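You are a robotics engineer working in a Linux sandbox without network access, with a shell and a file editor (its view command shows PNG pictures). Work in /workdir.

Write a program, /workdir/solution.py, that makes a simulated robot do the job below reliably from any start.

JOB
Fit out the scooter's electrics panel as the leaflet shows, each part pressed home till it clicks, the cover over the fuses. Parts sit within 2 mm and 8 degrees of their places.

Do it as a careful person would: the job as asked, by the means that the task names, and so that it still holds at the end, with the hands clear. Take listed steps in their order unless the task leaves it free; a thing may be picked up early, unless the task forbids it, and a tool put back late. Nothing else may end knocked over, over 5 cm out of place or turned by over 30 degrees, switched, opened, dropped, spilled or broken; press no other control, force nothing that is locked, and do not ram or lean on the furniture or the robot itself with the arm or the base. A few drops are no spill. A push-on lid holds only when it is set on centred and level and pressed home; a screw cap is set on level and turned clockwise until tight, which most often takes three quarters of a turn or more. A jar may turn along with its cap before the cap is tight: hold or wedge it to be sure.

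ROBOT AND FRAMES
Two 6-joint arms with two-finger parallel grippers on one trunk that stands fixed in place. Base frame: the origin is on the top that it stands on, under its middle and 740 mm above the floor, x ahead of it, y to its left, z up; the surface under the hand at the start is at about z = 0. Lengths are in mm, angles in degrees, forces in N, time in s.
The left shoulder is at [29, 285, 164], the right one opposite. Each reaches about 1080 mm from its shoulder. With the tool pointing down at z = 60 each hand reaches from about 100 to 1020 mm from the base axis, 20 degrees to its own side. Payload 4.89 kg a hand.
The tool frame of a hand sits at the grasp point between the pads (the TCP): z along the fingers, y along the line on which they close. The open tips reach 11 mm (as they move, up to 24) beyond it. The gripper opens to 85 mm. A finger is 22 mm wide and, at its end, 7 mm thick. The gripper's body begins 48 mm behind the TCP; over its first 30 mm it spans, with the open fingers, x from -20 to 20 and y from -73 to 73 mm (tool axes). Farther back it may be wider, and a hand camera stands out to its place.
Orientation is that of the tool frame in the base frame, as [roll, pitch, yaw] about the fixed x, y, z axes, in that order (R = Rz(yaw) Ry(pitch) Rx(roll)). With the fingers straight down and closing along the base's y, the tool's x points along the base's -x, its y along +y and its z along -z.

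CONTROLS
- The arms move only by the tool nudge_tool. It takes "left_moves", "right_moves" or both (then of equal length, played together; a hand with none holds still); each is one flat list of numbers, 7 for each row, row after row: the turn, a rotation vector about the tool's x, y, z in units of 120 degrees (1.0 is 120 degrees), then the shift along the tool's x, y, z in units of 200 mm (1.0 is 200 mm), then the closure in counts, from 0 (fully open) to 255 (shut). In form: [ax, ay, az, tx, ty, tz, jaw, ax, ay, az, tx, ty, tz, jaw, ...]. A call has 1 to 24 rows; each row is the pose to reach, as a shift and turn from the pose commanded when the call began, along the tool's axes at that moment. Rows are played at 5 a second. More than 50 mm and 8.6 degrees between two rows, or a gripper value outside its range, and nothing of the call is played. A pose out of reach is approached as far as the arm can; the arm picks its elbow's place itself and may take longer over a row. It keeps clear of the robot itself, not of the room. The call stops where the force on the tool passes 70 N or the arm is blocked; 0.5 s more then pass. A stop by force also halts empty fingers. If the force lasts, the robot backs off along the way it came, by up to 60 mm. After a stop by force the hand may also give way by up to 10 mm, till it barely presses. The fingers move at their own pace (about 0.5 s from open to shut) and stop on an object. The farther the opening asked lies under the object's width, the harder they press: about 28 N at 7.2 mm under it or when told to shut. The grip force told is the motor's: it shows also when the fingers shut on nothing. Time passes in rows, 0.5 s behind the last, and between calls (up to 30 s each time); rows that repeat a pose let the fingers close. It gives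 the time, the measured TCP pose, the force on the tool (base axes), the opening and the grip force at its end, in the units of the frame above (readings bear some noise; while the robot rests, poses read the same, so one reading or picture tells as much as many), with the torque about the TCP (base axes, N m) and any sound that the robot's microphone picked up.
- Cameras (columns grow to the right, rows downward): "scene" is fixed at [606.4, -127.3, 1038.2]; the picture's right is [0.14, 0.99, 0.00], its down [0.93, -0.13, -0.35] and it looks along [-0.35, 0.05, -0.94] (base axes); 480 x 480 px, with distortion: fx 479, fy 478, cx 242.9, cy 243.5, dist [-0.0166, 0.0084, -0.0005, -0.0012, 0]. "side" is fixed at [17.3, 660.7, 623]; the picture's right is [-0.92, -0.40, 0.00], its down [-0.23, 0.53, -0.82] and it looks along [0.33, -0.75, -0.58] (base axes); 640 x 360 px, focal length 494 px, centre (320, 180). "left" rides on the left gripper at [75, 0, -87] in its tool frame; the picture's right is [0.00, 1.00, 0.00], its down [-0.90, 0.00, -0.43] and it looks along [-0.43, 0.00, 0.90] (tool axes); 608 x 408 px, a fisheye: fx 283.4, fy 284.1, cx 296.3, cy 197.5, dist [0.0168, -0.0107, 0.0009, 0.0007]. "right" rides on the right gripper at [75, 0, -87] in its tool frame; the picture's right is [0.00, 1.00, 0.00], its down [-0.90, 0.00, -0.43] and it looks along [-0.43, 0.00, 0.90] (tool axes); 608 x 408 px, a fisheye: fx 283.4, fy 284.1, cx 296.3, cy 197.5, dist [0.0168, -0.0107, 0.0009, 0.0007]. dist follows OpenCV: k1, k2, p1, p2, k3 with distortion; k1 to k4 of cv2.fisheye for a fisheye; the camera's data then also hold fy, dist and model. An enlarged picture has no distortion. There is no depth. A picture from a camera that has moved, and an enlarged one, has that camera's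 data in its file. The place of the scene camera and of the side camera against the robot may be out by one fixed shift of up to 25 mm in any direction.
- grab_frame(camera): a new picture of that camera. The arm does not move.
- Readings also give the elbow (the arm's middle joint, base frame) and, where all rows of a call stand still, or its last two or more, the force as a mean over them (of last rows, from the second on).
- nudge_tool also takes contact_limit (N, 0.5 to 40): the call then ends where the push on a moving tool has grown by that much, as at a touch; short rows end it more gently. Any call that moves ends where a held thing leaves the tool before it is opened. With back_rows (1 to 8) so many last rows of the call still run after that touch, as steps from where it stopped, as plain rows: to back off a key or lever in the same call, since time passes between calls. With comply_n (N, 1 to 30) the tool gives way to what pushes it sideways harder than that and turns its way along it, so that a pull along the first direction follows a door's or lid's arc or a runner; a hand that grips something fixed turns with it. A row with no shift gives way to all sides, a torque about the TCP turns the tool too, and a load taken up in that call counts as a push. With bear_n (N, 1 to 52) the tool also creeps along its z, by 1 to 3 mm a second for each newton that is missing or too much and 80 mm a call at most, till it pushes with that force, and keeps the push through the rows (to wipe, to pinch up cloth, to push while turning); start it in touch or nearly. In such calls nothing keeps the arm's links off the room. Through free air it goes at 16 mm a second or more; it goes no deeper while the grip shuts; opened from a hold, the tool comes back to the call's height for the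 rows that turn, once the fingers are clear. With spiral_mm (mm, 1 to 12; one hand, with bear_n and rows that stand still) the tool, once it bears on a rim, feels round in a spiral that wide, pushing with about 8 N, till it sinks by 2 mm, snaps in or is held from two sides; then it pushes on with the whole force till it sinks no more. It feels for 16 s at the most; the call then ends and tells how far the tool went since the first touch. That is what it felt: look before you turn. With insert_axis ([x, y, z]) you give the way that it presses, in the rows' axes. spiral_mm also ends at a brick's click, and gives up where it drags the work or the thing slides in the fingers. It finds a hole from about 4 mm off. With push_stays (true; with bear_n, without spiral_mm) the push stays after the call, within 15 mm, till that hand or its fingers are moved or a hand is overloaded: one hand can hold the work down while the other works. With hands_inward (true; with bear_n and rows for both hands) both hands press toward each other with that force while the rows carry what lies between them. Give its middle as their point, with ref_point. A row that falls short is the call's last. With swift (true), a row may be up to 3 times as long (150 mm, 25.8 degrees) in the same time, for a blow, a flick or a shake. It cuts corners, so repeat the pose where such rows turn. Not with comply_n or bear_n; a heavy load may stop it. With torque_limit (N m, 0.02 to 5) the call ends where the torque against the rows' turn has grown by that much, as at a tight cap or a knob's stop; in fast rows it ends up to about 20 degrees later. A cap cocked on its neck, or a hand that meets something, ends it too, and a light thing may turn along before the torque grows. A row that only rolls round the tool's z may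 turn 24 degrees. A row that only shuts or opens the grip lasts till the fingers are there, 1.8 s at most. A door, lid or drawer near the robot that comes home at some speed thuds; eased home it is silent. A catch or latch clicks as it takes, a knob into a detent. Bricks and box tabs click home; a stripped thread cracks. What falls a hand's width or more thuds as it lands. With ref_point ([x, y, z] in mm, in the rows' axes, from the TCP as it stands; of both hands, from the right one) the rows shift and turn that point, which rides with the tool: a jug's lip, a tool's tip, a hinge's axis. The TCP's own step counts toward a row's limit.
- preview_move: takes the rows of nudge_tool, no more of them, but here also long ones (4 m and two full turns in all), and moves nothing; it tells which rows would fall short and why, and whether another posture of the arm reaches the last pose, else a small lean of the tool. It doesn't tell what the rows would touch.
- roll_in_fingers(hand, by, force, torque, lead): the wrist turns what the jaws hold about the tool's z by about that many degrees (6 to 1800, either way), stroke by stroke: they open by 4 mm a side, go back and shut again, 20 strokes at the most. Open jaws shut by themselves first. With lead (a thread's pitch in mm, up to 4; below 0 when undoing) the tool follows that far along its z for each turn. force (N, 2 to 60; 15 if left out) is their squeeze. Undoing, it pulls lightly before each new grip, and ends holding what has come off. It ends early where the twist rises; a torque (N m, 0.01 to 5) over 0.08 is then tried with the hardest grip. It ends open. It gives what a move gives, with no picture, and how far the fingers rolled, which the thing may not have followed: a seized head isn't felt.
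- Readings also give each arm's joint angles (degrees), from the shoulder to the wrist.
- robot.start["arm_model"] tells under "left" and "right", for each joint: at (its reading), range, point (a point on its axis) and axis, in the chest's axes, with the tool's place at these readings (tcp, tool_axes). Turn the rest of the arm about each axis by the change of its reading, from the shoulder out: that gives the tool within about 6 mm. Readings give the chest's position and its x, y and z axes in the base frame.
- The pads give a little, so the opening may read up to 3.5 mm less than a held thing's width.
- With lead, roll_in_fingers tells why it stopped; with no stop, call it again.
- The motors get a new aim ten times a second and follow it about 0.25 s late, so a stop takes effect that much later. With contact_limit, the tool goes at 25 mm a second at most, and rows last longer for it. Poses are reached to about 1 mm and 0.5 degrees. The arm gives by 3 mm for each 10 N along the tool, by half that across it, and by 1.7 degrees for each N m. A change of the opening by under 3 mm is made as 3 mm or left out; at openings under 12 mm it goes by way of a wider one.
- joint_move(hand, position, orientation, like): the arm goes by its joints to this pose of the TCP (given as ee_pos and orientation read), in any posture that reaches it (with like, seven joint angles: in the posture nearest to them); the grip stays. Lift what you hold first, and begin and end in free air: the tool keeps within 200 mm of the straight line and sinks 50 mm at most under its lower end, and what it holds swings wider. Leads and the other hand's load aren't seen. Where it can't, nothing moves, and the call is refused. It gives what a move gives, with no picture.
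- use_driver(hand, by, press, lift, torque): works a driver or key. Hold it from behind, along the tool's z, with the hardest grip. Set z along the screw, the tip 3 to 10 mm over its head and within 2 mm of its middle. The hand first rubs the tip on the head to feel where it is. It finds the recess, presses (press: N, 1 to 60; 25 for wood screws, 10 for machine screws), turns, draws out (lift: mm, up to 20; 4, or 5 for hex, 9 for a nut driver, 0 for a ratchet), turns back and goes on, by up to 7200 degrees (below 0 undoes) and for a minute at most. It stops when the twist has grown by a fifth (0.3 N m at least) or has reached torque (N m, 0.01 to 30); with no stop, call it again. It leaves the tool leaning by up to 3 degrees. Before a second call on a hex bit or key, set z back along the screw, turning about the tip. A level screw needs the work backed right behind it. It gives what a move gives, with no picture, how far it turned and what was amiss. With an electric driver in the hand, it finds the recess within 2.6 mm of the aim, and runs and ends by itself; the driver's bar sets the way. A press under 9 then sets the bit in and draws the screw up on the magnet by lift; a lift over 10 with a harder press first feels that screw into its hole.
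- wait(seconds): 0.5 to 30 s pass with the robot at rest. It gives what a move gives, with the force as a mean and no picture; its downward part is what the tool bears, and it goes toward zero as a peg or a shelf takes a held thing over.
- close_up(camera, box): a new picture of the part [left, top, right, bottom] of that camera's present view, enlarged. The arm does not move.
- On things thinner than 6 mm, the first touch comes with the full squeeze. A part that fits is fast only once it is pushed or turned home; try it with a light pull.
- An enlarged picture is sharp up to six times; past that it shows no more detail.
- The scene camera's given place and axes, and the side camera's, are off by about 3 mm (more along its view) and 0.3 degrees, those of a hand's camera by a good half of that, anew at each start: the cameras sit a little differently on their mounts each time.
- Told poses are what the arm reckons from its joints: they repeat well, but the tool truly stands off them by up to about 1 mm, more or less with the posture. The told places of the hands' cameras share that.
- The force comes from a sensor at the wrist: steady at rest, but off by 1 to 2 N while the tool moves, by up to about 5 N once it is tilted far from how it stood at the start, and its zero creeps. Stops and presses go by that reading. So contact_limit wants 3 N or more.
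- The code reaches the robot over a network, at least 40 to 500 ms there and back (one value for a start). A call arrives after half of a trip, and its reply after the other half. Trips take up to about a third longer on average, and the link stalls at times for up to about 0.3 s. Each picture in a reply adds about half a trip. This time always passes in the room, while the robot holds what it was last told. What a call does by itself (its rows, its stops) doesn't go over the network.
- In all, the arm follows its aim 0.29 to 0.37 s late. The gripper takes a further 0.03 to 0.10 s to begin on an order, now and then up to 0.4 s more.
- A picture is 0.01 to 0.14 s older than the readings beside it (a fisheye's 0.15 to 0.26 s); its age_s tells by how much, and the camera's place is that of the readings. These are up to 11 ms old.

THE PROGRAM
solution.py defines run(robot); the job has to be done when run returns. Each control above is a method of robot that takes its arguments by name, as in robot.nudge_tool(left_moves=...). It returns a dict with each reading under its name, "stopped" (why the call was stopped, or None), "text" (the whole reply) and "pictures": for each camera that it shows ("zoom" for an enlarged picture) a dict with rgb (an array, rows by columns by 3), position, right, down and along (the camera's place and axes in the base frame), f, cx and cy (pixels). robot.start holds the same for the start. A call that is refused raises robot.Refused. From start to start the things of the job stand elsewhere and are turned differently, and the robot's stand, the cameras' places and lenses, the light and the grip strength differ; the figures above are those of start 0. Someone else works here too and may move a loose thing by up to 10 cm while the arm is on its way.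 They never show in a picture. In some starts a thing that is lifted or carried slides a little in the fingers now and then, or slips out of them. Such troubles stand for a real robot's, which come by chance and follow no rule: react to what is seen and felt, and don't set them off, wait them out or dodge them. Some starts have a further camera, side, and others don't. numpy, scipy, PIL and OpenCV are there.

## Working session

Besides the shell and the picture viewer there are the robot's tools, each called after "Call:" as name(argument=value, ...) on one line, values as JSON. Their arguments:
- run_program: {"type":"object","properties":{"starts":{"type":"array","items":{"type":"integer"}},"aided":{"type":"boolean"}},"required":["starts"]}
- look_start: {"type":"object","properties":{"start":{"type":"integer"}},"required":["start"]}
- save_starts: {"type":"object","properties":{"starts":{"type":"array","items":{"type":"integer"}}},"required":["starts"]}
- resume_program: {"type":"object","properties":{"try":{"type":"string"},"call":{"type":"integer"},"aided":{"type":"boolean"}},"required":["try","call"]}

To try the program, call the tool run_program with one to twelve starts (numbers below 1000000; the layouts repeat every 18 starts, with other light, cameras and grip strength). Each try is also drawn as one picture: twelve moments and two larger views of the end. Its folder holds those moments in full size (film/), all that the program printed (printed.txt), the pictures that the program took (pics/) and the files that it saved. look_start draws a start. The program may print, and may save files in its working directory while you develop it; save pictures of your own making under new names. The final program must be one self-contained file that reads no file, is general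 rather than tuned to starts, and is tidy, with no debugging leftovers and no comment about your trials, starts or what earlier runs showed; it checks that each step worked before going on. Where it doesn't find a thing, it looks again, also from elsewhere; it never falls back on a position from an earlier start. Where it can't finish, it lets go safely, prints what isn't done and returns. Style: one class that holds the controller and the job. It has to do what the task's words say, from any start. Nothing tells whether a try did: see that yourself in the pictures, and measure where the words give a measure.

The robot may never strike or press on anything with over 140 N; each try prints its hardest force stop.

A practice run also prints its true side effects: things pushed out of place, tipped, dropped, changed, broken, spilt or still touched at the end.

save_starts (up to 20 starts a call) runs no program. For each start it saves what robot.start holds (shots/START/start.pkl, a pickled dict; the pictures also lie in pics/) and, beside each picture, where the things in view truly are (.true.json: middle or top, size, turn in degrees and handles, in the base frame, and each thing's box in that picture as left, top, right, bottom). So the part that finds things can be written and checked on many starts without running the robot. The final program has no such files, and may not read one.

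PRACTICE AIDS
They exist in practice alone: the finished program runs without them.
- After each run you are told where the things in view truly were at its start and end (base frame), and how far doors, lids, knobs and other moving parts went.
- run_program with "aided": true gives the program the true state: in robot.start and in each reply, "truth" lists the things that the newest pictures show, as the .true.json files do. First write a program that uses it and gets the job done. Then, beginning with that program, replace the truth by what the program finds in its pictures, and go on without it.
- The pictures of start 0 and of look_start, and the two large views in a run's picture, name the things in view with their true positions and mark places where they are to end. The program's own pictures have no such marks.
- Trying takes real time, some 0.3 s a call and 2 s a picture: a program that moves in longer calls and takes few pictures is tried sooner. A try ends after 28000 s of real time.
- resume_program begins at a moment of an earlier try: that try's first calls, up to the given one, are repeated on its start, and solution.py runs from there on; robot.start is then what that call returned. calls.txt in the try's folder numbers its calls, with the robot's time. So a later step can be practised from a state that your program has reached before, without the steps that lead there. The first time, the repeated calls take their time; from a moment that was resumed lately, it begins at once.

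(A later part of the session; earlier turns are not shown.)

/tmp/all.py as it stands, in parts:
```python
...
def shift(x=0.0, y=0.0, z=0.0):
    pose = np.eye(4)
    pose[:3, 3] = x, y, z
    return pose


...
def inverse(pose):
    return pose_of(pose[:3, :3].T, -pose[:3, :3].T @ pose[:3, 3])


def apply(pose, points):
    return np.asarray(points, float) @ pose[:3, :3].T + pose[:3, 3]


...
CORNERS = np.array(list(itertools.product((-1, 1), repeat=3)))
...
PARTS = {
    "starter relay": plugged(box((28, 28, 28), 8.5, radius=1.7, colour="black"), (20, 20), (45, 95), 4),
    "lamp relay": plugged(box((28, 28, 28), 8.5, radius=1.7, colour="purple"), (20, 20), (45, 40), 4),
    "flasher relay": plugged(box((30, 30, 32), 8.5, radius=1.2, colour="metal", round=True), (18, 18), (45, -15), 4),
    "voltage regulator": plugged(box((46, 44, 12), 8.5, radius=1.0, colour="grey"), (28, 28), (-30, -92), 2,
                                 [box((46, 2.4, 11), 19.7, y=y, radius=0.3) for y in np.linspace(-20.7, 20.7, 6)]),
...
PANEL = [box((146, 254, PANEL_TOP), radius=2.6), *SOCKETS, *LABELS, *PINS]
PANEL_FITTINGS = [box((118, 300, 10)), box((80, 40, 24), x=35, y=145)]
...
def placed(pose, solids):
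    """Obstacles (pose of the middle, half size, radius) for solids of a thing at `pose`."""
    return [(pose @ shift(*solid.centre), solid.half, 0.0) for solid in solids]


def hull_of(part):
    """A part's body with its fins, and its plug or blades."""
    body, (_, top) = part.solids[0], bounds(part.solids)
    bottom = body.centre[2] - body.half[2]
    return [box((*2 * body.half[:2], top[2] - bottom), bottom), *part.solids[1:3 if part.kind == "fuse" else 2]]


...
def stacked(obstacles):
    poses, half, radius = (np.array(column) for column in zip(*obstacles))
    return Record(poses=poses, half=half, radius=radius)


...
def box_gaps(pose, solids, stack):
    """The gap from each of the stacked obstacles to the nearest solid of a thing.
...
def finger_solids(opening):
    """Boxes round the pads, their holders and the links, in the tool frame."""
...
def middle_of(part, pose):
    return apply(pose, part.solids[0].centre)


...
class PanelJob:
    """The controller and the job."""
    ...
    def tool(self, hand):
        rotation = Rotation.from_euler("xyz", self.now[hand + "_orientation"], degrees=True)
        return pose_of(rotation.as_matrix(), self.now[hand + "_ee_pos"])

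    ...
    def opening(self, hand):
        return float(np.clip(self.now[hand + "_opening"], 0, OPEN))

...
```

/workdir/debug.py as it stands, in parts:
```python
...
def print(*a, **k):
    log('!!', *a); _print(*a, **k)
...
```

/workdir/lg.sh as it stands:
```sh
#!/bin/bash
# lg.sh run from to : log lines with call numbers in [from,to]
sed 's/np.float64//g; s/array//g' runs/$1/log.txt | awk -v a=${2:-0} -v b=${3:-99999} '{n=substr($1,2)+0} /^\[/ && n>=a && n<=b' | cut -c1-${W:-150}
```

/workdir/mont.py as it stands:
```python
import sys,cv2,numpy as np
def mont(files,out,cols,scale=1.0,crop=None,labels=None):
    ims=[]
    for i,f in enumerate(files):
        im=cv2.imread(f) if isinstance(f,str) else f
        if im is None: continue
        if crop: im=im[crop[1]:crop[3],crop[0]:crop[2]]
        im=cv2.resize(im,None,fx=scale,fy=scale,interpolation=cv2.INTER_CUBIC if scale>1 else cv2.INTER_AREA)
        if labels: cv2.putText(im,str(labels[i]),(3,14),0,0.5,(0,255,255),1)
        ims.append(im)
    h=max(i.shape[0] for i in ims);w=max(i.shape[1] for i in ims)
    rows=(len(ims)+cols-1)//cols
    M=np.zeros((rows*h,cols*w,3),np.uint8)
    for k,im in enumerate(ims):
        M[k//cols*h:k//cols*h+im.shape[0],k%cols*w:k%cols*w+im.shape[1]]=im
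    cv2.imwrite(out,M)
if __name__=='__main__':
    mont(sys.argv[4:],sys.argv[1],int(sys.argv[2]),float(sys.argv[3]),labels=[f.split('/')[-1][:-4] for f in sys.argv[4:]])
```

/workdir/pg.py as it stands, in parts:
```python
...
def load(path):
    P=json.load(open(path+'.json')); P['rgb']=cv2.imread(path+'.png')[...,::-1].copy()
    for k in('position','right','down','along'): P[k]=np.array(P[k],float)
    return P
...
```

```bash
cd /workdir; ls runs/015_start104 | grep -v "^[dvs][0-9]"; W=190 ./lg.sh 015_start104 56 220 | uniq -f2 -c | cut -c5- | head -150; tail -5 runs/015_start104/calls.txt | cut -c1-300
```

```text
log.txt
pics
printed.txt
solution.py
  1 [56 113] SEAT starter relay True score 0.78 share 1.00 off [0.77 0.14 -0.66]
  1 [59 123] identify True [459. 75.] 24 [('lamp relay', 0.77)] (([452.5, 94.7, 14.]), -0.0, 1.0)
  1 [59 123] inspected lamp relay [2.17 0.43]
  1 [59 123] PLAN lamp relay ('left', 'relay', 'tilt', 0, 'camera', 'low', 'w', 36.5, 'slack', 13, 4.2) 5.1s
  1 [61 134] track [451.89 95.38 14.] moved [0.91 0.04] score 0.79 edges 0.82 up [-0. 1. -0.]
  1 [63 138]  reply stopped in row 1 (left hand): the force on the tool changed by as much as was asked; the commanded pose now lies on the row's line, as far along as the tool got []
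  1 [64 140] !! lamp relay: the left arm did not get through
  1 [67 143] identify True [460. 74.] 24 [('lamp relay', 0.77)] (([452.3, 95.4, 14.]), 0.0, 1.0)
  1 [67 143] inspected lamp relay [0.41 0.19]
  1 [67 143] PLAN lamp relay ('left', 'relay', 'tilt', 0, 'camera', 'low', 'w', 36.5, 'slack', 13, 4.2) 5.3s
  1 [70 157] track [453.11 94.97 14.] moved [0.9 0.13] score 0.70 edges 0.64 up [0. 1. 0.]
  1 [72 161]  reply stopped in row 1 (left hand): the force on the tool changed by as much as was asked; the commanded pose now lies on the row's line, as far along as the tool got []
  1 [73 162] !! lamp relay: the left arm did not get through
  1 [76 166] identify True [461. 74.] 24 [('lamp relay', 0.65)] (([453.1, 94.9, 14.]), 0.0, 1.0)
  1 [76 166] inspected lamp relay [0.09 0.]
  1 [76 166] PLAN lamp relay ('left', 'relay', 'tilt', 15, 'camera', 'low', 'w', 36.5, 'slack', 13, 4.3) 5.4s
  1 [79 181] track [451.24 95.07 14.] moved [1.83 0.21] score 0.81 edges 0.82 up [-0. 1. 0.]
  1 [81 186]  reply stopped in row 1 (left hand): the force on the tool changed by as much as was asked; the commanded pose now lies on the row's line, as far along as the tool got []
  1 [82 187] !! lamp relay: the left arm did not get through
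  1 [85 192] identify True [459. 74.] 24 [('lamp relay', 0.73)] (([452.2, 94.8, 14.]), -0.0, 1.0)
  1 [85 192] inspected lamp relay [1.02 0.66]
  1 [85 192] PLAN lamp relay ('right', 'relay', 'tilt', 0, 'camera', 'top', 'w', 36.5, 'slack', 13, 4.4) 5.3s
  1 [89 210] track [452.05 95.75 14.] moved [0.99 0.66] score 0.76 edges 0.80 up [0. 1. -0.]
  1 [91 215]  reply stopped in row 1 (right hand): the force on the tool changed by as much as was asked; the commanded pose now lies on the row's line, as far along as the tool got []
  1 [92 216] !! lamp relay: the right arm did not get through
  1 [97 230] identify True [460. 75.] 24 [('lamp relay', 0.66)] (([452.3, 94.7, 14.]), -0.0, 1.0)
  1 [97 230] inspected lamp relay [1.13 0.08]
  1 [97 230] PLAN lamp relay ('right', 'relay', 'tilt', 0, 'camera', 'top', 'w', 36.5, 'slack', 13, 4.5) 5.2s
  1 [100 244] track [451.85 95.26 14.] moved [0.78 0.1] score 0.72 edges 0.61 up [-0. 1. -0.]
  1 [102 249]  reply stopped in row 1 (right hand): the force on the tool changed by as much as was asked; the commanded pose now lies on the row's line, as far along as the tool got []
  1 [103 250] !! lamp relay: the right arm did not get through
  1 [107 260] identify True [460. 74.] 24 [('lamp relay', 0.75)] (([452.2, 94.7, 14.]), -0.0, 1.0)
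  1 [107 260] inspected lamp relay [0.72 0.07]
  1 [107 260] PLAN lamp relay ('left', 'relay', 'tilt', 15, 'camera', 'top', 'w', 36.5, 'slack', 13, 4.5) 5.7s
  1 [109 270] track [452.57 94.83 14.] moved [0.38 0.05] score 0.74 edges 0.78 up [0. 1. -0.]
  2 [111 274]  reply stopped in row 2 (left hand): the force on the tool changed by as much as was asked; the commanded pose now lies on the row's line, as far along as the tool got []
  1 [113 277] !! lamp relay: the left arm did not get through
  1 [116 281] identify True [461. 74.] 24 [('lamp relay', 0.7)] (([453. , 94.4, 14.]), -0.0, 1.0)
  1 [116 281] inspected lamp relay [0.6 0.]
  1 [116 281] PLAN lamp relay ('left', 'relay', 'tilt', 30, 'camera', 'top', 'w', 36.5, 'slack', 13, 4.5) 5.5s
  1 [118 290] track [452.28 94.72 14.] moved [0.79 0.13] score 0.80 edges 0.91 up [0. 1. -0.]
  1 [120 294]  reply stopped in row 2 (left hand): the force on the tool changed by as much as was asked; the commanded pose now lies on the row's line, as far along as the tool got []
  1 [121 296] !! lamp relay: the left arm did not get through
  1 [124 301] identify True [460. 74.] 24 [('lamp relay', 0.69)] (([452.5, 94.4, 14.]), -0.0, 1.0)
  1 [124 301] inspected lamp relay [0.43 0.42]
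  1 [124 301] PLAN lamp relay ('right', 'relay', 'tilt', 15, 'camera', 'low', 'w', 36.5, 'slack', 13, 4.7) 5.4s
  1 [128 318] track [451.37 95.56 14.] moved [1.66 0.03] score 0.80 edges 0.82 up [0. 1. -0.]
  1 [130 322]  reply stopped in row 1 (right hand): the force on the tool changed by as much as was asked; the commanded pose now lies on the row's line, as far along as the tool got []
  1 [131 324] !! lamp relay: the right arm did not get through
  1 [136 337] identify True [459. 75.] 24 [('lamp relay', 0.64)] (([452.2, 94.7, 14.]), -0.0, 1.0)
  1 [136 337] inspected lamp relay [1.22 0.29]
  1 [136 337] PLAN lamp relay ('right', 'relay', 'tilt', 15, 'camera', 'top', 'w', 36.5, 'slack', 13, 4.7) 5.1s
  1 [139 352] track [451.76 95.1 14.] moved [0.62 0.19] score 0.73 edges 0.77 up [0. 1. -0.]
  1 [142 358]  reply stopped in row 2 (right hand): the force on the tool changed by as much as was asked; the commanded pose now lies on the row's line, as far along as the tool got []
  1 [143 359] !! lamp relay: the right arm did not get through
  1 [147 369] identify True [460. 74.] 24 [('lamp relay', 0.73)] (([452.5, 94.4, 14.]), -0.0, 1.0)
  1 [147 369] inspected lamp relay [1.01 0.25]
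  1 [147 369] PLAN lamp relay ('right', 'relay', 'tilt', 30, 'camera', 'top', 'w', 36.5, 'slack', 13, 4.8) 5.0s
  1 [150 384] track [451.64 95.14 14.] moved [1.13 0.1] score 0.79 edges 0.89 up [0. 1. -0.]
  1 [152 388]  reply stopped in row 2 (right hand): the force on the tool changed by as much as was asked; the commanded pose now lies on the row's line, as far along as the tool got []
  1 [153 390] !! lamp relay: the right arm did not get through
  1 [157 400] identify True [460. 74.] 24 [('lamp relay', 0.7)] (([453.1, 95.5, 14.]), -0.0, 1.0)
  1 [157 400] inspected lamp relay [1.47 0.]
  1 [157 400] PLAN lamp relay ('left', 'relay', 'tilt', 15, 'camera', 'top', 'w', 36.5, 'slack', 13, 6.2) 4.7s
  1 [160 414] track [452.55 95.54 14.] moved [0.51 0.1] score 0.75 edges 0.79 up [0. 1. -0.]
  1 [165 424] shut 36.4 29.8 F [0.5 0.5 0.2]
  1 [167 425] hold [0. -0.28 0.08] [-0.03 -0.28 0.] score 0.78 share 0.69 tilt 15 camera top
  1 [169 432] hold [-0.23 -0.02 -0.18] [-0.03 -0.09 0.01] score 0.80 share 0.69 tilt 16 camera top
  1 [173 441] laid lamp relay [463.75 344.49 14.]
  1 [175 443] identify True [475. 325.] 24 [('lamp relay', 0.88)] (([464.1, 344.4, 14.]), -0.0, 1.0)
  1 [175 443] inspected lamp relay [0.38 0.34]
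  1 [175 443] PLAN lamp relay ('left', 'direct', 'tilt', 45, 'camera', 'top', 'w', 28.0, 'slack', 13, 0.8) 0.7s
  1 [177 448] track [463.8 344.28 14.] moved [0.32 0.01] score 0.81 edges 0.79 up [0. 1. -0.]
  1 [183 459] shut 28.0 30.0 F [-0.1 1. -0.3]
  1 [185 460] hold [0.04 -0.28 0.03] [0. 0.88 0.] score 0.91 share 0.62 tilt 45 camera top
  1 [187 466] hold [-0.63 -0.35 -0.31] [0.01 0.61 0.02] score 0.90 share 0.65 tilt 46 camera low
  1 [188 466] panel off [3.23 -0.02 0.27] 0.04
  1 [191 473] press to [394.06 69.89 59.32] F [2.4 1. -0.5]
  1 [192 474]  [392. 69.8 65.6] F [-2.5 0.8 3.7] op 28.0
  1 [193 476]  [391.9 69.7 63.2] F [-2. 1.4 11.6] op 28.0
  1 [194 478]  [391.7 70. 62.5] F [-0.7 0.2 14.9] op 28.0
  1 [195 480]  reply None ['heard: snap']
  1 [195 480]  [391.7 69.8 59.4] F [3.9 0.4 15.] op 28.0
  1 [196 481]  [391.9 69.7 59.5] F [2.4 1.4 4.9] op 28.0
  1 [196 481] PRESSED lamp relay True
  1 [199 485] SEAT lamp relay True score 0.90 share 0.81 off [0.36 -2.26 -0.11]
  1 [201 489] identify True [252. 100.] 26 [('flasher relay', 0.87), ('diode pack', 0.52)] (([246.7, 76. , 15.]), 0.0, 1.0)
  1 [201 489] inspected flasher relay [2.26 87.26]
  1 [201 489] PLAN flasher relay ('left', 'relay', 'tilt', 0, 'camera', 'top', 'w', 40.5, 'slack', 13, 3.8) 5.2s
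  1 [204 507] track [246.04 76.15 14.99] moved [0.64 2.43] score 0.31 edges 0.83 up [-0.01 1. 0.]
  1 [210 518] shut 40.2 29.9 F [0.3 0.3 0.4]
  1 [212 520] hold [0.05 -0.24 0.06] [-0.02 1.02 0.03] score 0.80 share 0.68 tilt 0 camera low
 28 [212 520] !! flasher relay: there is no place to lay it down
 30 [213 526] !! voltage regulator: there is no place to lay it down
 30 [213 526] !! ignition unit: there is no place to lay it down
 30 [213 526] !! diode pack: there is no place to lay it down
 30 [213 526] !! green fuse: there is no place to lay it down
 30 [213 526] !! yellow fuse: there is no place to lay it down
 30 [213 526] !! blue fuse: there is no place to lay it down
 30 [213 526] !! red fuse: there is no place to lay it down
 30 [213 526] !! orange fuse: there is no place to lay it down
 30 [213 526] !! flasher relay: there is no place to lay it down
 30 [213 526] !! voltage regulator: there is no place to lay it down
 30 [213 526] !! ignition unit: there is no place to lay it down
 30 [213 526] !! diode pack: there is no place to lay it down
 30 [213 526] !! green fuse: there is no place to lay it down
 30 [213 526] !! yellow fuse: there is no place to lay it down
 30 [213 526] !! blue fuse: there is no place to lay it down
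 30 [213 526] !! red fuse: there is no place to lay it down
 30 [213 526] !! orange fuse: there is no place to lay it down
  1 [213 526] !! Not done: the flasher relay is not fitted.
  1 [213 526] !! Not done: the voltage regulator is not fitted.
  1 [213 526] !! Not done: the ignition unit is not fitted.
  1 [213 526] !! Not done: the diode pack is not fitted.
  1 [213 526] !! Not done: the green fuse is not fitted.
  1 [213 526] !! Not done: the yellow fuse is not fitted.
  1 [213 526] !! Not done: the blue fuse is not fitted.
  1 [213 526] !! Not done: the red fuse is not fitted.
  1 [213 526] !! Not done: the orange fuse is not fitted.
  1 [213 526] !! Not done: the fuse cover is not fitted.
  1 [213 526] END cpu 2129tail: cannot open 'runs/015_start104/calls.txt' for reading: No such file or directory
```

```bash
cd /workdir; ls runs/015_start104/d0[56]* runs/015_start104/d16*; cd runs/015_start104; python3 ../../mont.py /workdir/v/m.png 3 0.9 d059* d061* d070* d109* d150* d160*
```

```text
runs/015_start104/d056_seat_starter_relay.jpg
runs/015_start104/d059_id_lamp_relay.jpg
runs/015_start104/d061_at_lamp_relay.jpg
runs/015_start104/d067_id_lamp_relay.jpg
runs/015_start104/d160_at_lamp_relay.jpg
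runs/015_start104/d167_hold_lamp_relay.jpg
runs/015_start104/d169_hold_lamp_relay.jpg
```

View /workdir/v/m.png

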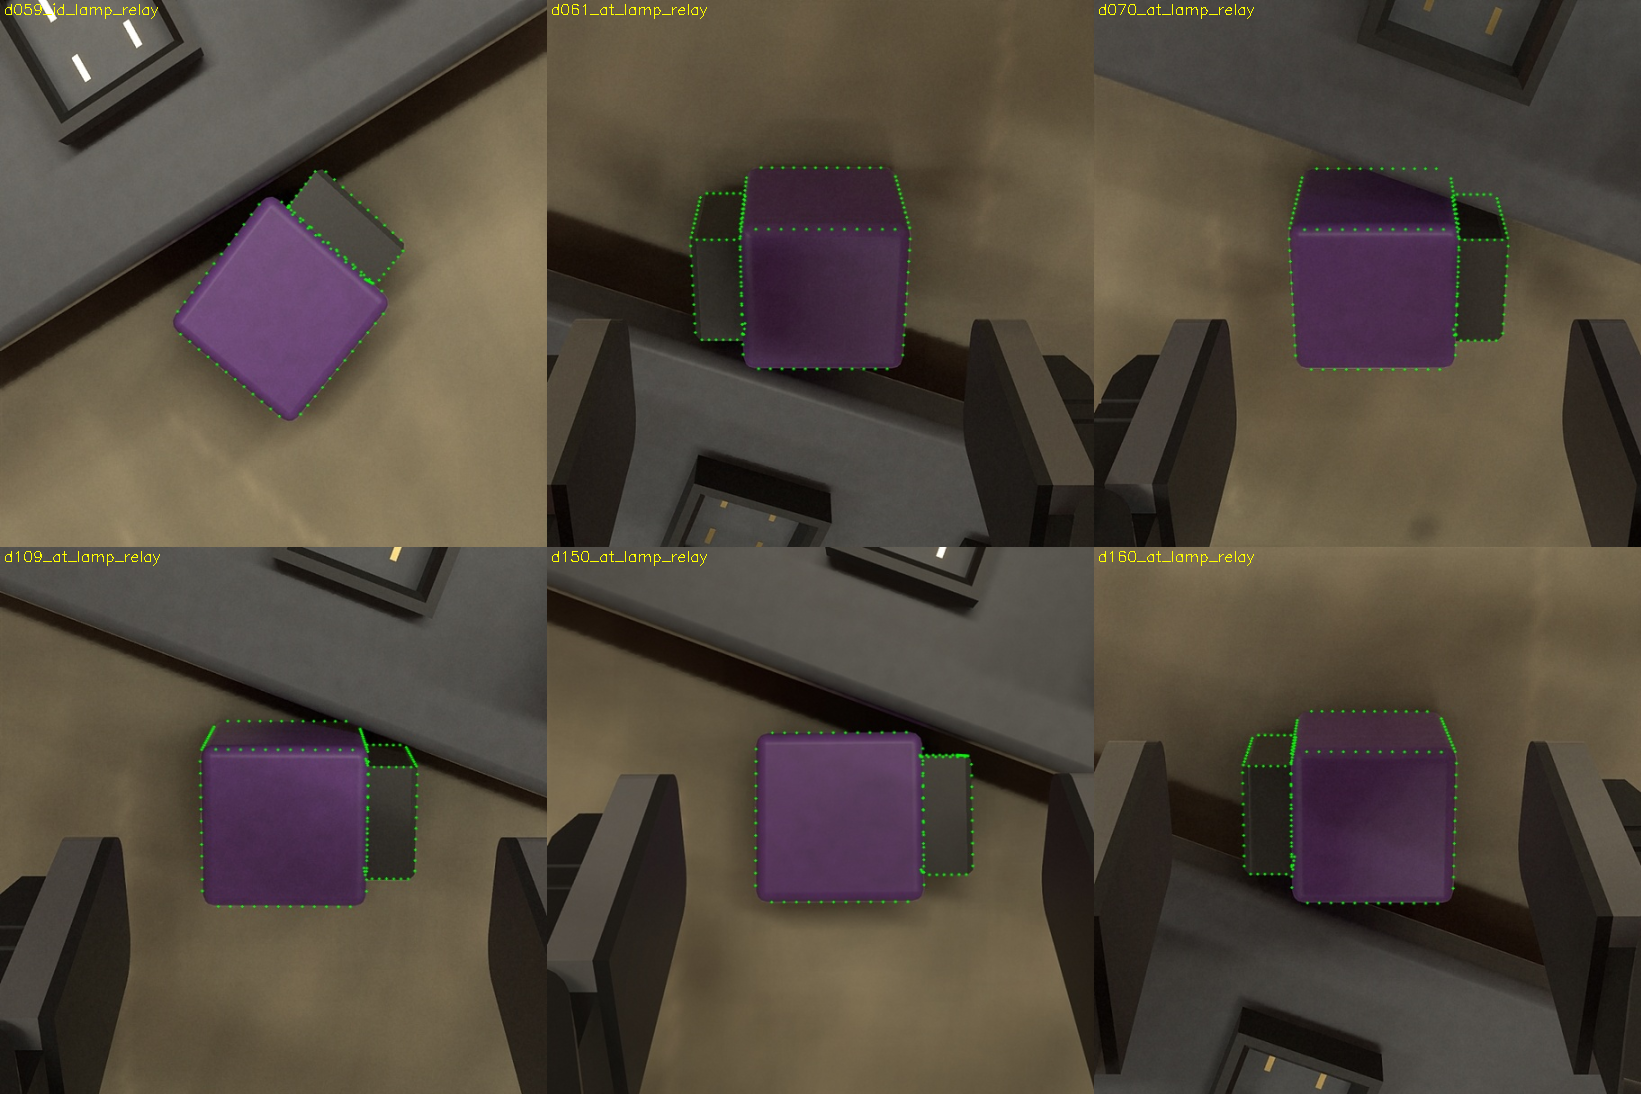

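```bash
cd /workdir; ls runs/015_start104/s*.pkl | tr '\n' ' '; cat >> dev.py <<'E'
def job(run,n):
    J=PanelJob.__new__(PanelJob); vars(J).update(pickle.load(open('/workdir/runs/%s/s%03d.pkl'%(run,n),'rb'))); return J
E
cat > t30.py <<'E'
from dev import *
for f in sorted(glob.glob('runs/015_start104/s*.pkl')):
    n=int(f[-7:-4]); J=job('015_start104',n)
    if not 60<n<160 or J.loose['lamp relay'].sure: continue
    h,G=J.shunned[-1]; T=J.tool(h); T=shift(z=-35*(T[2,3]<110))@T
    S=finger_solids(J.opening(h)); st=stacked(placed(shift(360,30),PANEL[:1]))
    print(n,h,'T',T[:3,3],'goal',G[:3,3],'op',J.opening(h),'tilt',round(np.degrees(np.arccos(-T[2,2]))),[round(float(box_gaps(T,[s],st)[0]),1) for s in S])
    C=apply(T,S[0].centre+S[0].half*CORNERS),apply(T,S[3].centre+S[3].half*CORNERS); print('   ',[ (c[:,0].min().round(1),c[:,2].min().round(1)) for c in C])
E
python3 t30.py
```

```text
runs/015_start104/s032.pkl runs/015_start104/s034.pkl runs/015_start104/s044.pkl runs/015_start104/s056.pkl runs/015_start104/s059.pkl runs/015_start104/s065.pkl runs/015_start104/s067.pkl runs/015_start104/s074.pkl runs/015_start104/s076.pkl runs/015_start104/s083.pkl runs/015_start104/s085.pkl runs/015_start104/s093.pkl runs/015_start104/s097.pkl runs/015_start104/s104.pkl runs/015_start104/s107.pkl runs/015_start104/s114.pkl runs/015_start104/s116.pkl runs/015_start104/s122.pkl runs/015_start104/s124.pkl runs/015_start104/s132.pkl runs/015_start104/s136.pkl runs/015_start104/s144.pkl runs/015_start104/s147.pkl runs/015_start104/s154.pkl runs/015_start104/s157.pkl runs/015_start104/s167.pkl runs/015_start104/s173.pkl runs/015_start104/s175.pkl runs/015_start104/s185.pkl runs/015_start104/s199.pkl runs/015_start104/s201.pkl runs/015_start104/s212.pkl runs/015_start104/s213.pkl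 65 left T [457.9  78.7  45.6] goal [458.31  78.29  30.1 ] op 49.3 tilt 0 [3.7, 6.4, 38.8, 23.3, 28.9, 38.8]
    [(np.float64(436.6), np.float64(24.4)), (np.float64(456.2), np.float64(24.2))]
74 left T [458.9  78.   44.9] goal [459.51  77.88  30.1 ] op 49.3 tilt 0 [24.2, 29.8, 38.1, 4.6, 5.6, 38.1]
    [(np.float64(457.2), np.float64(23.6)), (np.float64(437.6), np.float64(23.7))]
83 left T [459.3  79.6  43.4] goal [460.39  79.02  32.16] op 49.3 tilt 15 [1.0, 6.8, 37.0, 20.0, 27.0, 45.4]
    [(np.float64(433.2), np.float64(19.9)), (np.float64(453.0), np.float64(20.1))]
93 right T [458.7  78.4  45.2] goal [458.51  78.68  30.1 ] op 50.0 tilt 0 [4.3, 5.9, 38.4, 24.2, 29.8, 38.5]
    [(np.float64(437.3), np.float64(24.0)), (np.float64(457.2), np.float64(24.1))]
104 right T [458.4  78.6  44.9] goal [458.32  78.2   30.1 ] op 50.0 tilt 0 [24.0, 29.6, 38.1, 3.9, 5.6, 38.1]
    [(np.float64(457.0), np.float64(23.7)), (np.float64(436.9), np.float64(23.7))]
114 left T [463.8  79.6  42.3] goal [463.87  79.59  35.86] op 49.3 tilt 15 [24.1, 31.2, 45.6, 4.8, 7.2, 37.5]
    [(np.float64(457.1), np.float64(18.9)), (np.float64(437.8), np.float64(18.8))]
122 left T [467.5  80.9  38. ] goal [467.17  80.81  32.51] op 49.3 tilt 30 [24.4, 32.5, 51.4, 4.6, 8.1, 36.4]
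    [(np.float64(457.4), np.float64(13.8)), (np.float64(437.6), np.float64(14.3))]
132 right T [460.9  79.5  42.6] goal [460.57  79.54  32.16] op 50.0 tilt 15 [1.8, 6.5, 36.8, 21.6, 28.6, 45.2]
    [(np.float64(434.8), np.float64(19.2)), (np.float64(454.6), np.float64(19.5))]
144 right T [463.8  80.1  41.6] goal [463.11  79.88  35.86] op 50.0 tilt 15 [24.6, 31.7, 44.9, 4.5, 6.8, 37.1]
    [(np.float64(457.6), np.float64(18.2)), (np.float64(437.5), np.float64(18.5))]
154 right T [466.3  80.6  38.2] goal [466.52  81.22  32.51] op 50.0 tilt 30 [23.0, 31.2, 51.2, 3.5, 7.7, 35.9]
    [(np.float64(456.0), np.float64(14.4)), (np.float64(436.5), np.float64(14.4))]
```

```bash
cd /workdir; cat > t31.py <<'E'
from dev import *
PO={**pickle.load(open('poses_0.pkl','rb')),**pickle.load(open('poses_9.pkl','rb'))}
R=[]
for k,P in PO.items():
    st=stacked(placed(P['panel'],PANEL[:1]+PANEL_FITTINGS))
    for n,p in PARTS.items(): g=box_gaps(P[n],hull_of(p),st); R.append((g.min().round(1),g.round(1),k,n,apply(inverse(P['panel']),middle_of(p,P[n])).round()))
for r in sorted(R,key=lambda r:r[0])[:12]: print(r)
for f in sorted(glob.glob('runs/015_start101/s*.pkl')):
    n=int(f[-7:-4]); J=job('015_start101',n)
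    if not 236<n<320 or 'diode pack' not in J.loose or J.loose['diode pack'].sure or not J.shunned: continue
    h,G=J.shunned[-1]; T=J.tool(h); T=shift(z=-35*(T[2,3]<110))@T
    S=finger_solids(J.opening(h)); st=stacked(placed(shift(310,80),PANEL[:1]))
    print(n,h,'T',T[:3,3],'goal',G[:3,3],'op',J.opening(h),'tilt',round(np.degrees(np.arccos(-T[2,2]))),[round(float(box_gaps(T,[s],st)[0]),1) for s in S])
E
python3 t31.py;  W=170 ./lg.sh 015_start101 236 339 | grep -v "^\[[0-9 ]*\]  \["
```

```text
(np.float64(-1.5), array([ 18.6,  -1.5, 270.6]), 13, 'voltage regulator', array([  38., -177.,   14.]))
(np.float64(3.3), array([ 3.3, 17.3, 71.3]), 15, 'flasher relay', array([-102.,  117.,   15.]))
(np.float64(4.7), array([ 4.7, 18.7, 72.7]), 13, 'lamp relay', array([-92.,  60.,  14.]))
(np.float64(5.5), array([  5.5,  19.5, 196.8]), 15, 'yellow fuse', array([ 92., -82.,   3.]))
(np.float64(8.6), array([ 8.6, 22.6, 62.3]), 14, 'lamp relay', array([100.,  44.,  14.]))
(np.float64(10.9), array([ 10.9,  24.9, 136.9]), 9, 'starter relay', array([-99., -17.,  14.]))
(np.float64(10.9), array([10.9, 24.9, 79.7]), 11, 'diode pack', array([98., 37.,  8.]))
(np.float64(14.6), array([14.6, 28.8, 82.7]), 14, 'flasher relay', array([-107.,   69.,   15.]))
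(np.float64(15.9), array([ 15.9,  29.9, 122.2]), 8, 'lamp relay', array([-108.,   32.,   14.]))
(np.float64(17.2), array([17.2, 31.2, 70.6]), 13, 'flasher relay', array([112.,  34.,  15.]))
(np.float64(17.7), array([ 17.7,  31.7, 157.9]), 1, 'voltage regulator', array([122., -64.,  15.]))
(np.float64(18.3), array([18.3, 32.3, 86.3]), 0, 'flasher relay', array([-113.,  114.,   15.]))
244 left T [407.8 113.5  46.3] goal [408.42 114.    30.85] op 42.5 tilt 0 [22.6, 28.3, 38.5, 4.2, 5.7, 38.1]
253 left T [408.8 111.9  46.3] goal [408.67 112.07  30.85] op 41.3 tilt 0 [4.9, 5.8, 38.2, 23.6, 29.4, 38.4]
262 left T [410.7 114.9  43.9] goal [411.07 114.75  32.89] op 41.3 tilt 15 [20.5, 27.7, 44.9, 1.9, 6.7, 36.8]
270 left T [411.2 113.4  44. ] goal [411.33 113.19  32.89] op 41.3 tilt 15 [2.4, 6.9, 36.9, 21.1, 28.3, 45.2]
279 right T [409.7 114.7  46.7] goal [409.37 114.74  30.85] op 42.1 tilt 0 [24.8, 30.6, 38.7, 5.8, 6.3, 38.7]
290 right T [408.2 113.5  46.6] goal [408.08 113.5   30.85] op 42.1 tilt 0 [4.1, 6.2, 38.7, 23.4, 29.2, 38.7]
310 right T [ 309.9 -299.9  470.3] goal [408.08 113.5   30.85] op 42.1 tilt 0 [424.6, 431.1, 463.6, 424.6, 431.1, 463.6]
[236 484] SEAT ignition unit True score 0.86 share 1.00 off [0.05 -0.79 -1.35]
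[238 487] identify True [405. 118.] 21 [('diode pack', 0.83), ('fuse cover', 0.19)] (([413.3, 99.7, 8.]), 0.0, 1.0)
[238 487] inspected diode pack [1.67 0.18]
[238 487] PLAN diode pack ('left', 'relay', 'tilt', 0, 'camera', 'top', 'w', 28.5, 'slack', 13, 5.4) 4.5s
[240 498] track [413.81 100.81 8.] moved [1.26 0.36] score 0.75 edges 0.71 up [-1. 0. 0.]
[242 502]  reply stopped in row 1 (left hand): the force on the tool changed by as much as was asked; the commanded pose now lies on the row's line, as far along as the t
[243 504] !! diode pack: the left arm did not get through
[246 507] identify True [407. 118.] 21 [('diode pack', 0.74), ('fuse cover', 0.29)] (([413.4, 100.2, 8.]), -0.0, 1.0)
[246 507] inspected diode pack [0.7 0.22]
[246 507] PLAN diode pack ('left', 'relay', 'tilt', 0, 'camera', 'low', 'w', 28.5, 'slack', 13, 5.4) 4.4s
[249 523] track [414.21 98.94 8.] moved [1.5 0.4] score 0.46 edges 0.79 up [-1. 0. -0.]
[251 527]  reply stopped in row 1 (left hand): the force on the tool changed by as much as was asked; the commanded pose now lies on the row's line, as far along as the t
[252 528] !! diode pack: the left arm did not get through
[255 532] identify True [407. 116.] 21 [('diode pack', 0.8), ('fuse cover', -0.02)] (([414. , 99.1, 8.]), -0.0, 1.0)
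[255 532] inspected diode pack [0.22 0.39]
[255 532] PLAN diode pack ('left', 'relay', 'tilt', 15, 'camera', 'top', 'w', 28.5, 'slack', 13, 5.7) 4.4s
[258 548] track [413.7 100.41 8.] moved [1.37 0.03] score 0.80 edges 0.73 up [-1. -0. -0.]
[260 552]  reply stopped in row 1 (left hand): the force on the tool changed by as much as was asked; the commanded pose now lies on the row's line, as far along as the t
[261 554] !! diode pack: the left arm did not get through
[264 558] identify True [407. 117.] 21 [('diode pack', 0.72), ('fuse cover', 0.34)] (([414.3, 100.5, 8.]), 0.0, 1.0)
[264 558] inspected diode pack [0.58 0.01]
[264 558] PLAN diode pack ('left', 'relay', 'tilt', 15, 'camera', 'low', 'w', 28.5, 'slack', 13, 5.7) 4.6s
[266 570] track [414.05 98.87 8.] moved [1.64 0.43] score 0.71 edges 0.79 up [-1. 0. -0.]
[268 574]  reply stopped in row 1 (left hand): the force on the tool changed by as much as was asked; the commanded pose now lies on the row's line, as far along as the t
[269 576] !! diode pack: the left arm did not get through
[272 581] identify True [407. 116.] 21 [('diode pack', 0.83), ('fuse cover', 0.16)] (([414.8, 99.5, 8.]), 0.0, 1.0)
[272 581] inspected diode pack [0.98 0.13]
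[272 581] PLAN diode pack ('right', 'relay', 'tilt', 0, 'camera', 'low', 'w', 28.5, 'slack', 13, 6.0) 4.6s
[275 597] track [414.92 101.62 8.] moved [2.08 0.12] score 0.75 edges 0.71 up [-1. -0. -0.]
[277 601]  reply stopped in row 1 (right hand): the force on the tool changed by as much as was asked; the commanded pose now lies on the row's line, as far along as the 
[278 603] !! diode pack: the right arm did not get through
[282 614] identify True [408. 119.] 21 [('diode pack', 0.84), ('fuse cover', -0.0)] (([413.5, 99.6, 8.]), -0.0, 1.0)
[282 614] inspected diode pack [2.46 0.26]
[282 614] PLAN diode pack ('right', 'relay', 'tilt', 0, 'camera', 'low', 'w', 28.5, 'slack', 13, 6.0) 4.3s
[286 633] track [413.7 100.4 8.] moved [0.82 0.56] score 0.71 edges 0.75 up [-1. 0. -0.]
[288 637]  reply stopped in row 1 (right hand): the force on the tool changed by as much as was asked; the commanded pose now lies on the row's line, as far along as the 
[289 639] !! diode pack: the right arm did not get through
[294 652] identify True [406. 117.] 21 [('diode pack', 0.81), ('fuse cover', 0.21)] (([414.8, 99.8, 8.]), -0.0, 1.0)
[294 652] inspected diode pack [1.22 0.52]
[294 652] PLAN diode pack ('left', 'relay', 'tilt', 30, 'camera', 'top', 'w', 28.5, 'slack', 13, 6.1) 4.3s
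[296 663] track [413.56 100.79 8.] moved [1.55 0.15] score 0.84 edges 0.85 up [-1. -0. -0.]
[301 672] shut 28.5 32.2 F [-0.4 -0.8 -0.9]
[303 674] hold [0.08 0.13 0.12] [0. -0.37 0.13] score 0.68 share 0.79 tilt 30 camera top
[306 688] hold [-0.75 0.77 -0.47] [0.07 -0.79 0.01] score 0.75 share 0.77 tilt 30 camera top
[310 696] laid diode pack [450. -81.5 8.]
[314 708] identify True [450. -100.] 21 [('diode pack', 0.95), ('fuse cover', 0.03)] (([449.9, -79.9, 8.]), 0.0, 1.0)
[314 708] inspected diode pack [1.6 0.33]
[314 708] PLAN diode pack ('right', 'direct', 'tilt', 60, 'camera', 'top', 'w', 22.0, 'slack', 13, 1.8) 0.3s
[316 715] track [450.28 -80.38 8.] moved [0.61 0.1] score 0.86 edges 0.85 up [-1. 0. -0.]
[322 726] shut 21.8 31.0 F [3. -0.4 3.3]
[324 727] hold [0.08 0.81 0.09] [-0.02 0.74 0.03] score 0.83 share 0.59 tilt 60 camera top
[327 738] hold [0.18 -0.13 0.18] [-0.01 0.16 0.02] score 0.91 share 0.59 tilt 31 camera low
[328 738] panel off [1.2 1.5 0.58] 0.48
[331 745] press to [290.11 45.65 62.02] F [0.5 -1.3 0.2]
[335 752]  reply None ['heard: snap']
[336 753] PRESSED diode pack True
[339 756] SEAT diode pack True score 0.76 share 0.88 off [-0.4 -1.81 -0.35]
[339 756] PLAN green fuse ('right', 'direct', 'tilt', 60, 'camera', 'top', 'w', 19.1, 'slack', 13, 2.5) 0.4s
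```

```bash
cd /workdir; W=175 ./lg.sh 015_start100 226 441 | grep -v "^\[[0-9 ]*\]  \[" | grep -v "^.* inspected" | cut -c1-150
```

```text
[226 461] SEAT diode pack True score 0.75 share 0.78 off [1.76 1.88 -0.41]
[226 461] PLAN green fuse ('left', 'direct', 'tilt', 45, 'camera', 'top', 'w', 19.1, 'slack', 13, 3.1) 0.4s
[229 471] track [241.24 17.31 2.6] moved [1.84 0.21] score 0.93 edges 0.86 up [-0. 1. -0.]
[235 482] shut 18.9 39.0 F [-0.3 -0.1 -0.2]
[237 484] hold [0.12 -0.41 0.11] [0.01 -0.11 -0.02] score 0.88 share 0.73 tilt 45 camera top
[238 488]  reply stopped in row 15 (left hand): the held thing left the tool; the commanded pose is now the measured one []
[238 488] !! green fuse: it has left the fingers
[238 488] FIND green fuse
[242 498] identify True [225. -74.] 11 [('green fuse', 0.89)] (([218.5, -62.6, 2.6]), -0.0, 1.0)
[242 498] PLAN green fuse ('right', 'relay', 'tilt', 0, 'camera', 'top', 'w', 19.1, 'slack', 13, 4.7) 5.1s
[244 508] track [219.18 -62.56 2.6] moved [0.72 0.26] score 0.95 edges 0.91 up [-0. 1. -0.]
[250 519] shut 18.9 39.0 F [-0.7 0.2 0.7]
[252 521] hold [0.02 0.52 0.04] [-0.01 0.68 0.03] score 0.85 share 0.76 tilt 0 camera top
[254 532] hold [0.01 -0.2 -0.01] [-0. -0.03 -0.] score 0.86 share 0.76 tilt 1 camera low
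[256 537]  reply stopped in row 11 (right hand): the force on the tool changed by as much as was asked; the commanded pose now lies on the row's line,
[258 540] laid green fuse [200. -188. 2.6]
[258 540] PLAN green fuse ('right', 'direct', 'tilt', 60, 'camera', 'top', 'w', 19.1, 'slack', 13, 2.4) 0.4s
[260 544] track [200.73 -187.22 2.6] moved [1.07 0.03] score 0.96 edges 0.93 up [0. 1. 0.]
[266 555] shut 18.9 39.2 F [-1.5 1.5 -0.7]
[268 557] hold [0.26 0.51 0.19] [-0.02 -0.26 0.01] score 0.90 share 0.71 tilt 60 camera top
[271 566] hold [0.29 -0.18 0.19] [-0. 0.33 0.01] score 0.87 share 0.71 tilt 30 camera low
[272 566] panel off [0.81 2.86 -0.73] 0.14
[275 572] press to [325.17 49.44 56.67] F [-1.6 0.1 -0.3]
[282 585] PRESSED green fuse False
[285 588] hold [0.01 0.23 -0.01] [-0.01 0.29 0.01] score 0.89 share 0.71 tilt 30 camera low
[286 588] panel off [1.01 2.83 -0.66] 0.15
[289 594] press to [325.15 50.89 56.64] F [-1.1 0.8 -0.4]
[296 607] PRESSED green fuse False
[299 610] hold [0.23 -0.13 0.11] [0.03 1.5 -0.04] score 0.77 share 0.71 tilt 30 camera low
[300 610] panel off [1.01 2.83 -0.54] 0.15
[303 616] press to [325.28 48.46 56.43] F [-1.3 0.7 0.2]
[306 622]  reply None ['heard: snap']
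[307 624] PRESSED green fuse True
[310 627] SEAT green fuse True score 0.84 share 0.82 off [0.98 0.58 -0.16]
[310 627] PLAN yellow fuse ('right', 'direct', 'tilt', 45, 'camera', 'top', 'w', 19.1, 'slack', 13, 3.1) 0.3s
[313 635] track [213. -266.17 2.6] moved [1.2 0.26] score 0.93 edges 0.86 up [0. 1. 0.]
[319 646] shut 18.9 38.4 F [-1.3 1.4 0.1]
[321 648] hold [-0.11 0.23 -0.05] [0.01 -0.05 -0.01] score 0.91 share 0.73 tilt 45 camera top
[324 656] hold [0.26 0.12 0.19] [0.01 -0.04 -0.01] score 0.90 share 0.73 tilt 45 camera low
[325 656] panel off [0.73 2.95 -0.45] 0.16
[328 662] press to [324.98 76.25 51.37] F [-1.6 0.8 -0.5]
[335 675] PRESSED yellow fuse False
[338 678] hold [-0.04 0.24 -0.03] [-0. 0.06 -0.] score 0.88 share 0.73 tilt 45 camera low
[339 678] panel off [0.94 2.96 -0.27] 0.17
[340 682] press to [324.95 77.67 51.48] F [-1.1 1.2 0.]
[347 694] PRESSED yellow fuse False
[350 697] hold [0.02 -0. 0.03] [0.01 -0.5 -0.01] score 0.89 share 0.73 tilt 45 camera low
[351 697] panel off [1.1 2.97 -0.54] 0.16
[354 704] press to [325.11 74.77 51.45] F [-1.5 0.8 -0.1]
[361 716] PRESSED yellow fuse False
[364 719] hold [-0.2 -0.28 -0.15] [0.01 0.06 -0.02] score 0.88 share 0.73 tilt 44 camera low
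[365 719] panel off [0.9 2.97 -0.2] 0.16
[368 726] press to [326.4 76.22 51.51] F [-1.3 1.1 -0.5]
[375 739] PRESSED yellow fuse False
[378 742] hold [0.21 -0.06 0.14] [0.01 0.09 -0.01] score 0.89 share 0.73 tilt 44 camera low
[379 742] panel off [0.97 3.01 -0.39] 0.14
[382 748] press to [324.14 76.25 51.54] F [-1.2 0.6 0.2]
[389 761] PRESSED yellow fuse False
[392 764] hold [-0.03 0.27 -0.03] [0. 0.09 -0.01] score 0.88 share 0.73 tilt 44 camera low
[393 764] panel off [0.98 2.98 -0.32] 0.14
[395 769] press to [325.07 79.04 51.54] F [-1.4 0.4 0.1]
[401 780] PRESSED yellow fuse False
[404 783] hold [0.05 0.14 0.06] [0.02 -0.47 -0.03] score 0.82 share 0.73 tilt 45 camera low
[405 783] panel off [1.16 3.24 -0.53] 0.16
[408 789] press to [325.1 73.57 51.6] F [-1.1 1.3 -0.5]
[415 802] PRESSED yellow fuse False
[418 805] hold [0.23 -0.32 0.13] [0.01 0.98 -0.02] score 0.78 share 0.73 tilt 44 camera low
[419 805] panel off [0.88 3. -0.5] 0.17
[422 812] press to [326.32 77.71 51.48] F [-1.5 0.8 0.2]
[425 817] PRESSED yellow fuse False
[428 820] hold [-0.03 -0.04 -0.06] [0.01 0.86 -0.02] score 0.81 share 0.73 tilt 45 camera low
[429 820] panel off [0.99 2.85 -0.44] 0.15
[432 826] press to [324.08 74.96 51.14] F [-1.5 0.8 -0.4]
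[437 836]  reply None ['heard: snap']
[438 837] PRESSED yellow fuse True
[441 841] SEAT yellow fuse True score 0.94 share 0.82 off [0.79 -0.35 -0.42]
[441 841] PLAN blue fuse ('right', 'relay', 'tilt', 0, 'camera', 'top', 'w', 19.1, 'slack', 13, 4.4) 4.6s
```

```bash
cd /workdir; W=175 ./lg.sh 015_start100 275 441 | grep -E "^\[[0-9 ]*\]  \[|press to|PRESSED|snap" | awk '/press to/{printf "\n%s\n",$0; next} {printf "%s ", $0}' | sed -E 's/\[[0-9]+ [0-9]+\]//g; s/ op [0-9.]+//g' | cut -c1-330; cd runs/015_start100; python3 ../../mont.py /workdir/v/m.png 3 0.9 d271* d272* d324* d325* d428* d441*
```

```text
 press to [325.17 49.44 56.67] F [-1.6 0.1 -0.3]
  [324.6 50. 63.1] F [-1.7 -0.6 4.3]   [324.8 49.9 60.7] F [-2.5 -1.8 9.5]   [325. 50. 59.6] F [-3. -3.5 15.8]   [325. 49.9 59.6] F [-4. -2.4 22.8]   [324.9 49.9 59.5] F [-1.7 -1.7 30.7]   [324.8 49.9 59.5] F [-3. -3.8 39.]   [324.8 49.5 59.6] F [1. 6.5 6.9]  PRESSED green fuse False 
 press to [325.15 50.89 56.64] F [-1.1 0.8 -0.4]
  [326. 50.7 62.2] F [-1.2 0.2 0.2]   [326.1 51. 59.4] F [-1.7 -0.5 4.8]   [326.1 51. 59.4] F [-2.9 -3. 14.3]   [326.1 51. 59.4] F [-0.7 -2.5 22.2]   [326.1 51.1 59.3] F [-2. -4.7 30.7]   [326.1 51.1 59.3] F [-2.8 -3.4 38.9]   [326. 50.6 59.5] F [1.1 5.7 9.8]  PRESSED green fuse False 
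 press to [325.28 48.46 56.43] F [-1.3 0.7 0.2]
  [325.3 48.8 63.2] F [-2. 1.3 3.7]   [325.2 49.1 60.2] F [-2.5 -1.1 10.6]   reply None ['heard: snap']   [325.2 49.1 57.1] F [-2.5 0.7 8.2]   [325.2 49.1 57.1] F [-2. 2.4 2.6]  PRESSED green fuse True 
 press to [324.98 76.25 51.37] F [-1.6 0.8 -0.5]
  [325.1 76. 58.] F [-2.1 0.1 5.]   [325.1 76. 55.3] F [-2.7 -1.7 11.1]   [325.1 76. 53.4] F [-2.7 0.8 12.4]   [325. 76. 53.3] F [-4. -1.3 23.2]   [325. 76. 53.2] F [-4.3 -2.5 29.3]   [324.9 76. 53.1] F [-1.9 -2.1 37.1]   [325. 75.7 53.2] F [0.6 4.2 7.5]  PRESSED yellow fuse False 
 press to [324.95 77.67 51.48] F [-1.1 1.2 0.]
  [325.2 77.6 56.3] F [-1. 0.9 -0.1]   [325.1 77.3 54.7] F [-1.7 -1.6 8.9]   [325. 77.4 54.7] F [-2.7 -3.4 18.9]   [325. 77.4 54.6] F [-3.6 -2.3 27.2]   [325. 77.4 54.5] F [-3.8 -1. 35.6]   [324.9 77.4 54.4] F [-1.9 -3. 44.4]   [324.8 76.9 54.7] F [2. 7.6 8.4]  PRESSED yellow fuse False 
 press to [325.11 74.77 51.45] F [-1.5 0.8 -0.1]
  [325.4 75.8 57.8] F [-1.3 2.8 5.4]   [325.4 76. 55.4] F [-1.8 1.6 10.2]   [325.2 75.9 53.8] F [-2.2 0.9 13.2]   [325.2 75.9 53.7] F [-3.8 -4.3 23.8]   [325.2 75.9 53.6] F [-4.2 -3. 32.3]   [325.2 75.9 53.5] F [-1.9 -2.4 40.1]   [325.1 75.5 53.7] F [0.6 6.1 7.5]  PRESSED yellow fuse False 
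 press to [326.4 76.22 51.51] F [-1.3 1.1 -0.5]
  [325.4 75.6 58.2] F [-4.6 1.1 5.2]   [325.4 76. 55.2] F [-2.3 -0.9 10.5]   [325.1 75.7 53.6] F [-2.1 0.7 11.7]   [325.1 75.8 53.6] F [-3. -0.3 19.6]   [325.1 75.8 53.5] F [-3.8 -2.3 28.4]   [325.1 75.8 53.4] F [-1.5 -4.3 37.5]   [325. 75.5 53.6] F [0.7 4.3 7.4]  PRESSED yellow fuse False 
 press to [324.14 76.25 51.54] F [-1.2 0.6 0.2]
  [324.8 76.1 57.9] F [1.5 -0.2 4.7]   [325.1 75.9 55.1] F [0.9 -1. 10.3]   [325.2 76. 53.2] F [-2.3 -2.2 13.5]   [325.2 76. 53.2] F [-3.6 -1.1 23.3]   [325.2 76. 53.1] F [-1.3 -3.6 32.1]   [325.1 76. 53.] F [-2. -2.3 40.8]   [325. 75.6 53.2] F [1.5 7.4 7.]  PRESSED yellow fuse False 
 press to [325.07 79.04 51.54] F [-1.4 0.4 0.1]
  [325.2 78.3 58.7] F [-2.5 -1.6 7.5]   [325.6 77.7 55.2] F [-1.9 -4.1 10.9]   [325.6 77.4 54.8] F [-3. -3.5 18.7]   [325.6 77.4 54.8] F [-3.3 -1.5 27.6]   [325.5 77.5 54.7] F [-1.2 -3.8 36.6]   [325. 77.3 55.] F [2.3 5.8 6.]  PRESSED yellow fuse False 
 press to [325.1 73.57 51.6] F [-1.1 1.3 -0.5]
  [325.3 74.4 56.7] F [-0.7 2.5 -0.2]   [325.1 74.3 53.8] F [-1.8 1. 4.]   [325.3 75.1 53.] F [-2.3 3.1 10.4]   [325.3 75.2 52.9] F [-0.3 -0.7 20.3]   [325.3 75.2 52.8] F [-1.1 -2.5 29.4]   [325.2 75.2 52.8] F [-1.6 -1.7 37.6]   [325.2 75. 53.] F [1.2 7.4 7.4]  PRESSED yellow fuse False 
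 press to [326.32 77.71 51.48] F [-1.5 0.8 0.2]
  [327.1 78.2 60.1] F [-1.6 1.4 12.]   [327.1 78.5 59.8] F [-3.3 -0.5 24.6]   [327.2 78.1 60.1] F [-1.7 1.3 7.1]  PRESSED yellow fuse False 
 press to [324.08 74.96 51.14] F [-1.5 0.8 -0.4]
  [324.8 74.3 58.4] F [1.9 -4.3 9.5]   [325.1 74. 55.] F [1.6 -1.2 11.9]   [325.1 74.4 52.1] F [-1.1 -1.4 12.4]   [325.1 74.5 51.9] F [-1.9 0. 21.5]   reply None ['heard: snap']   [325. 74.8 51.6] F [-2.7 -1. 27.1]   [325. 74.6 51.9] F [-1.3 4.4 6.8]  PRESSED yellow fuse True 
```

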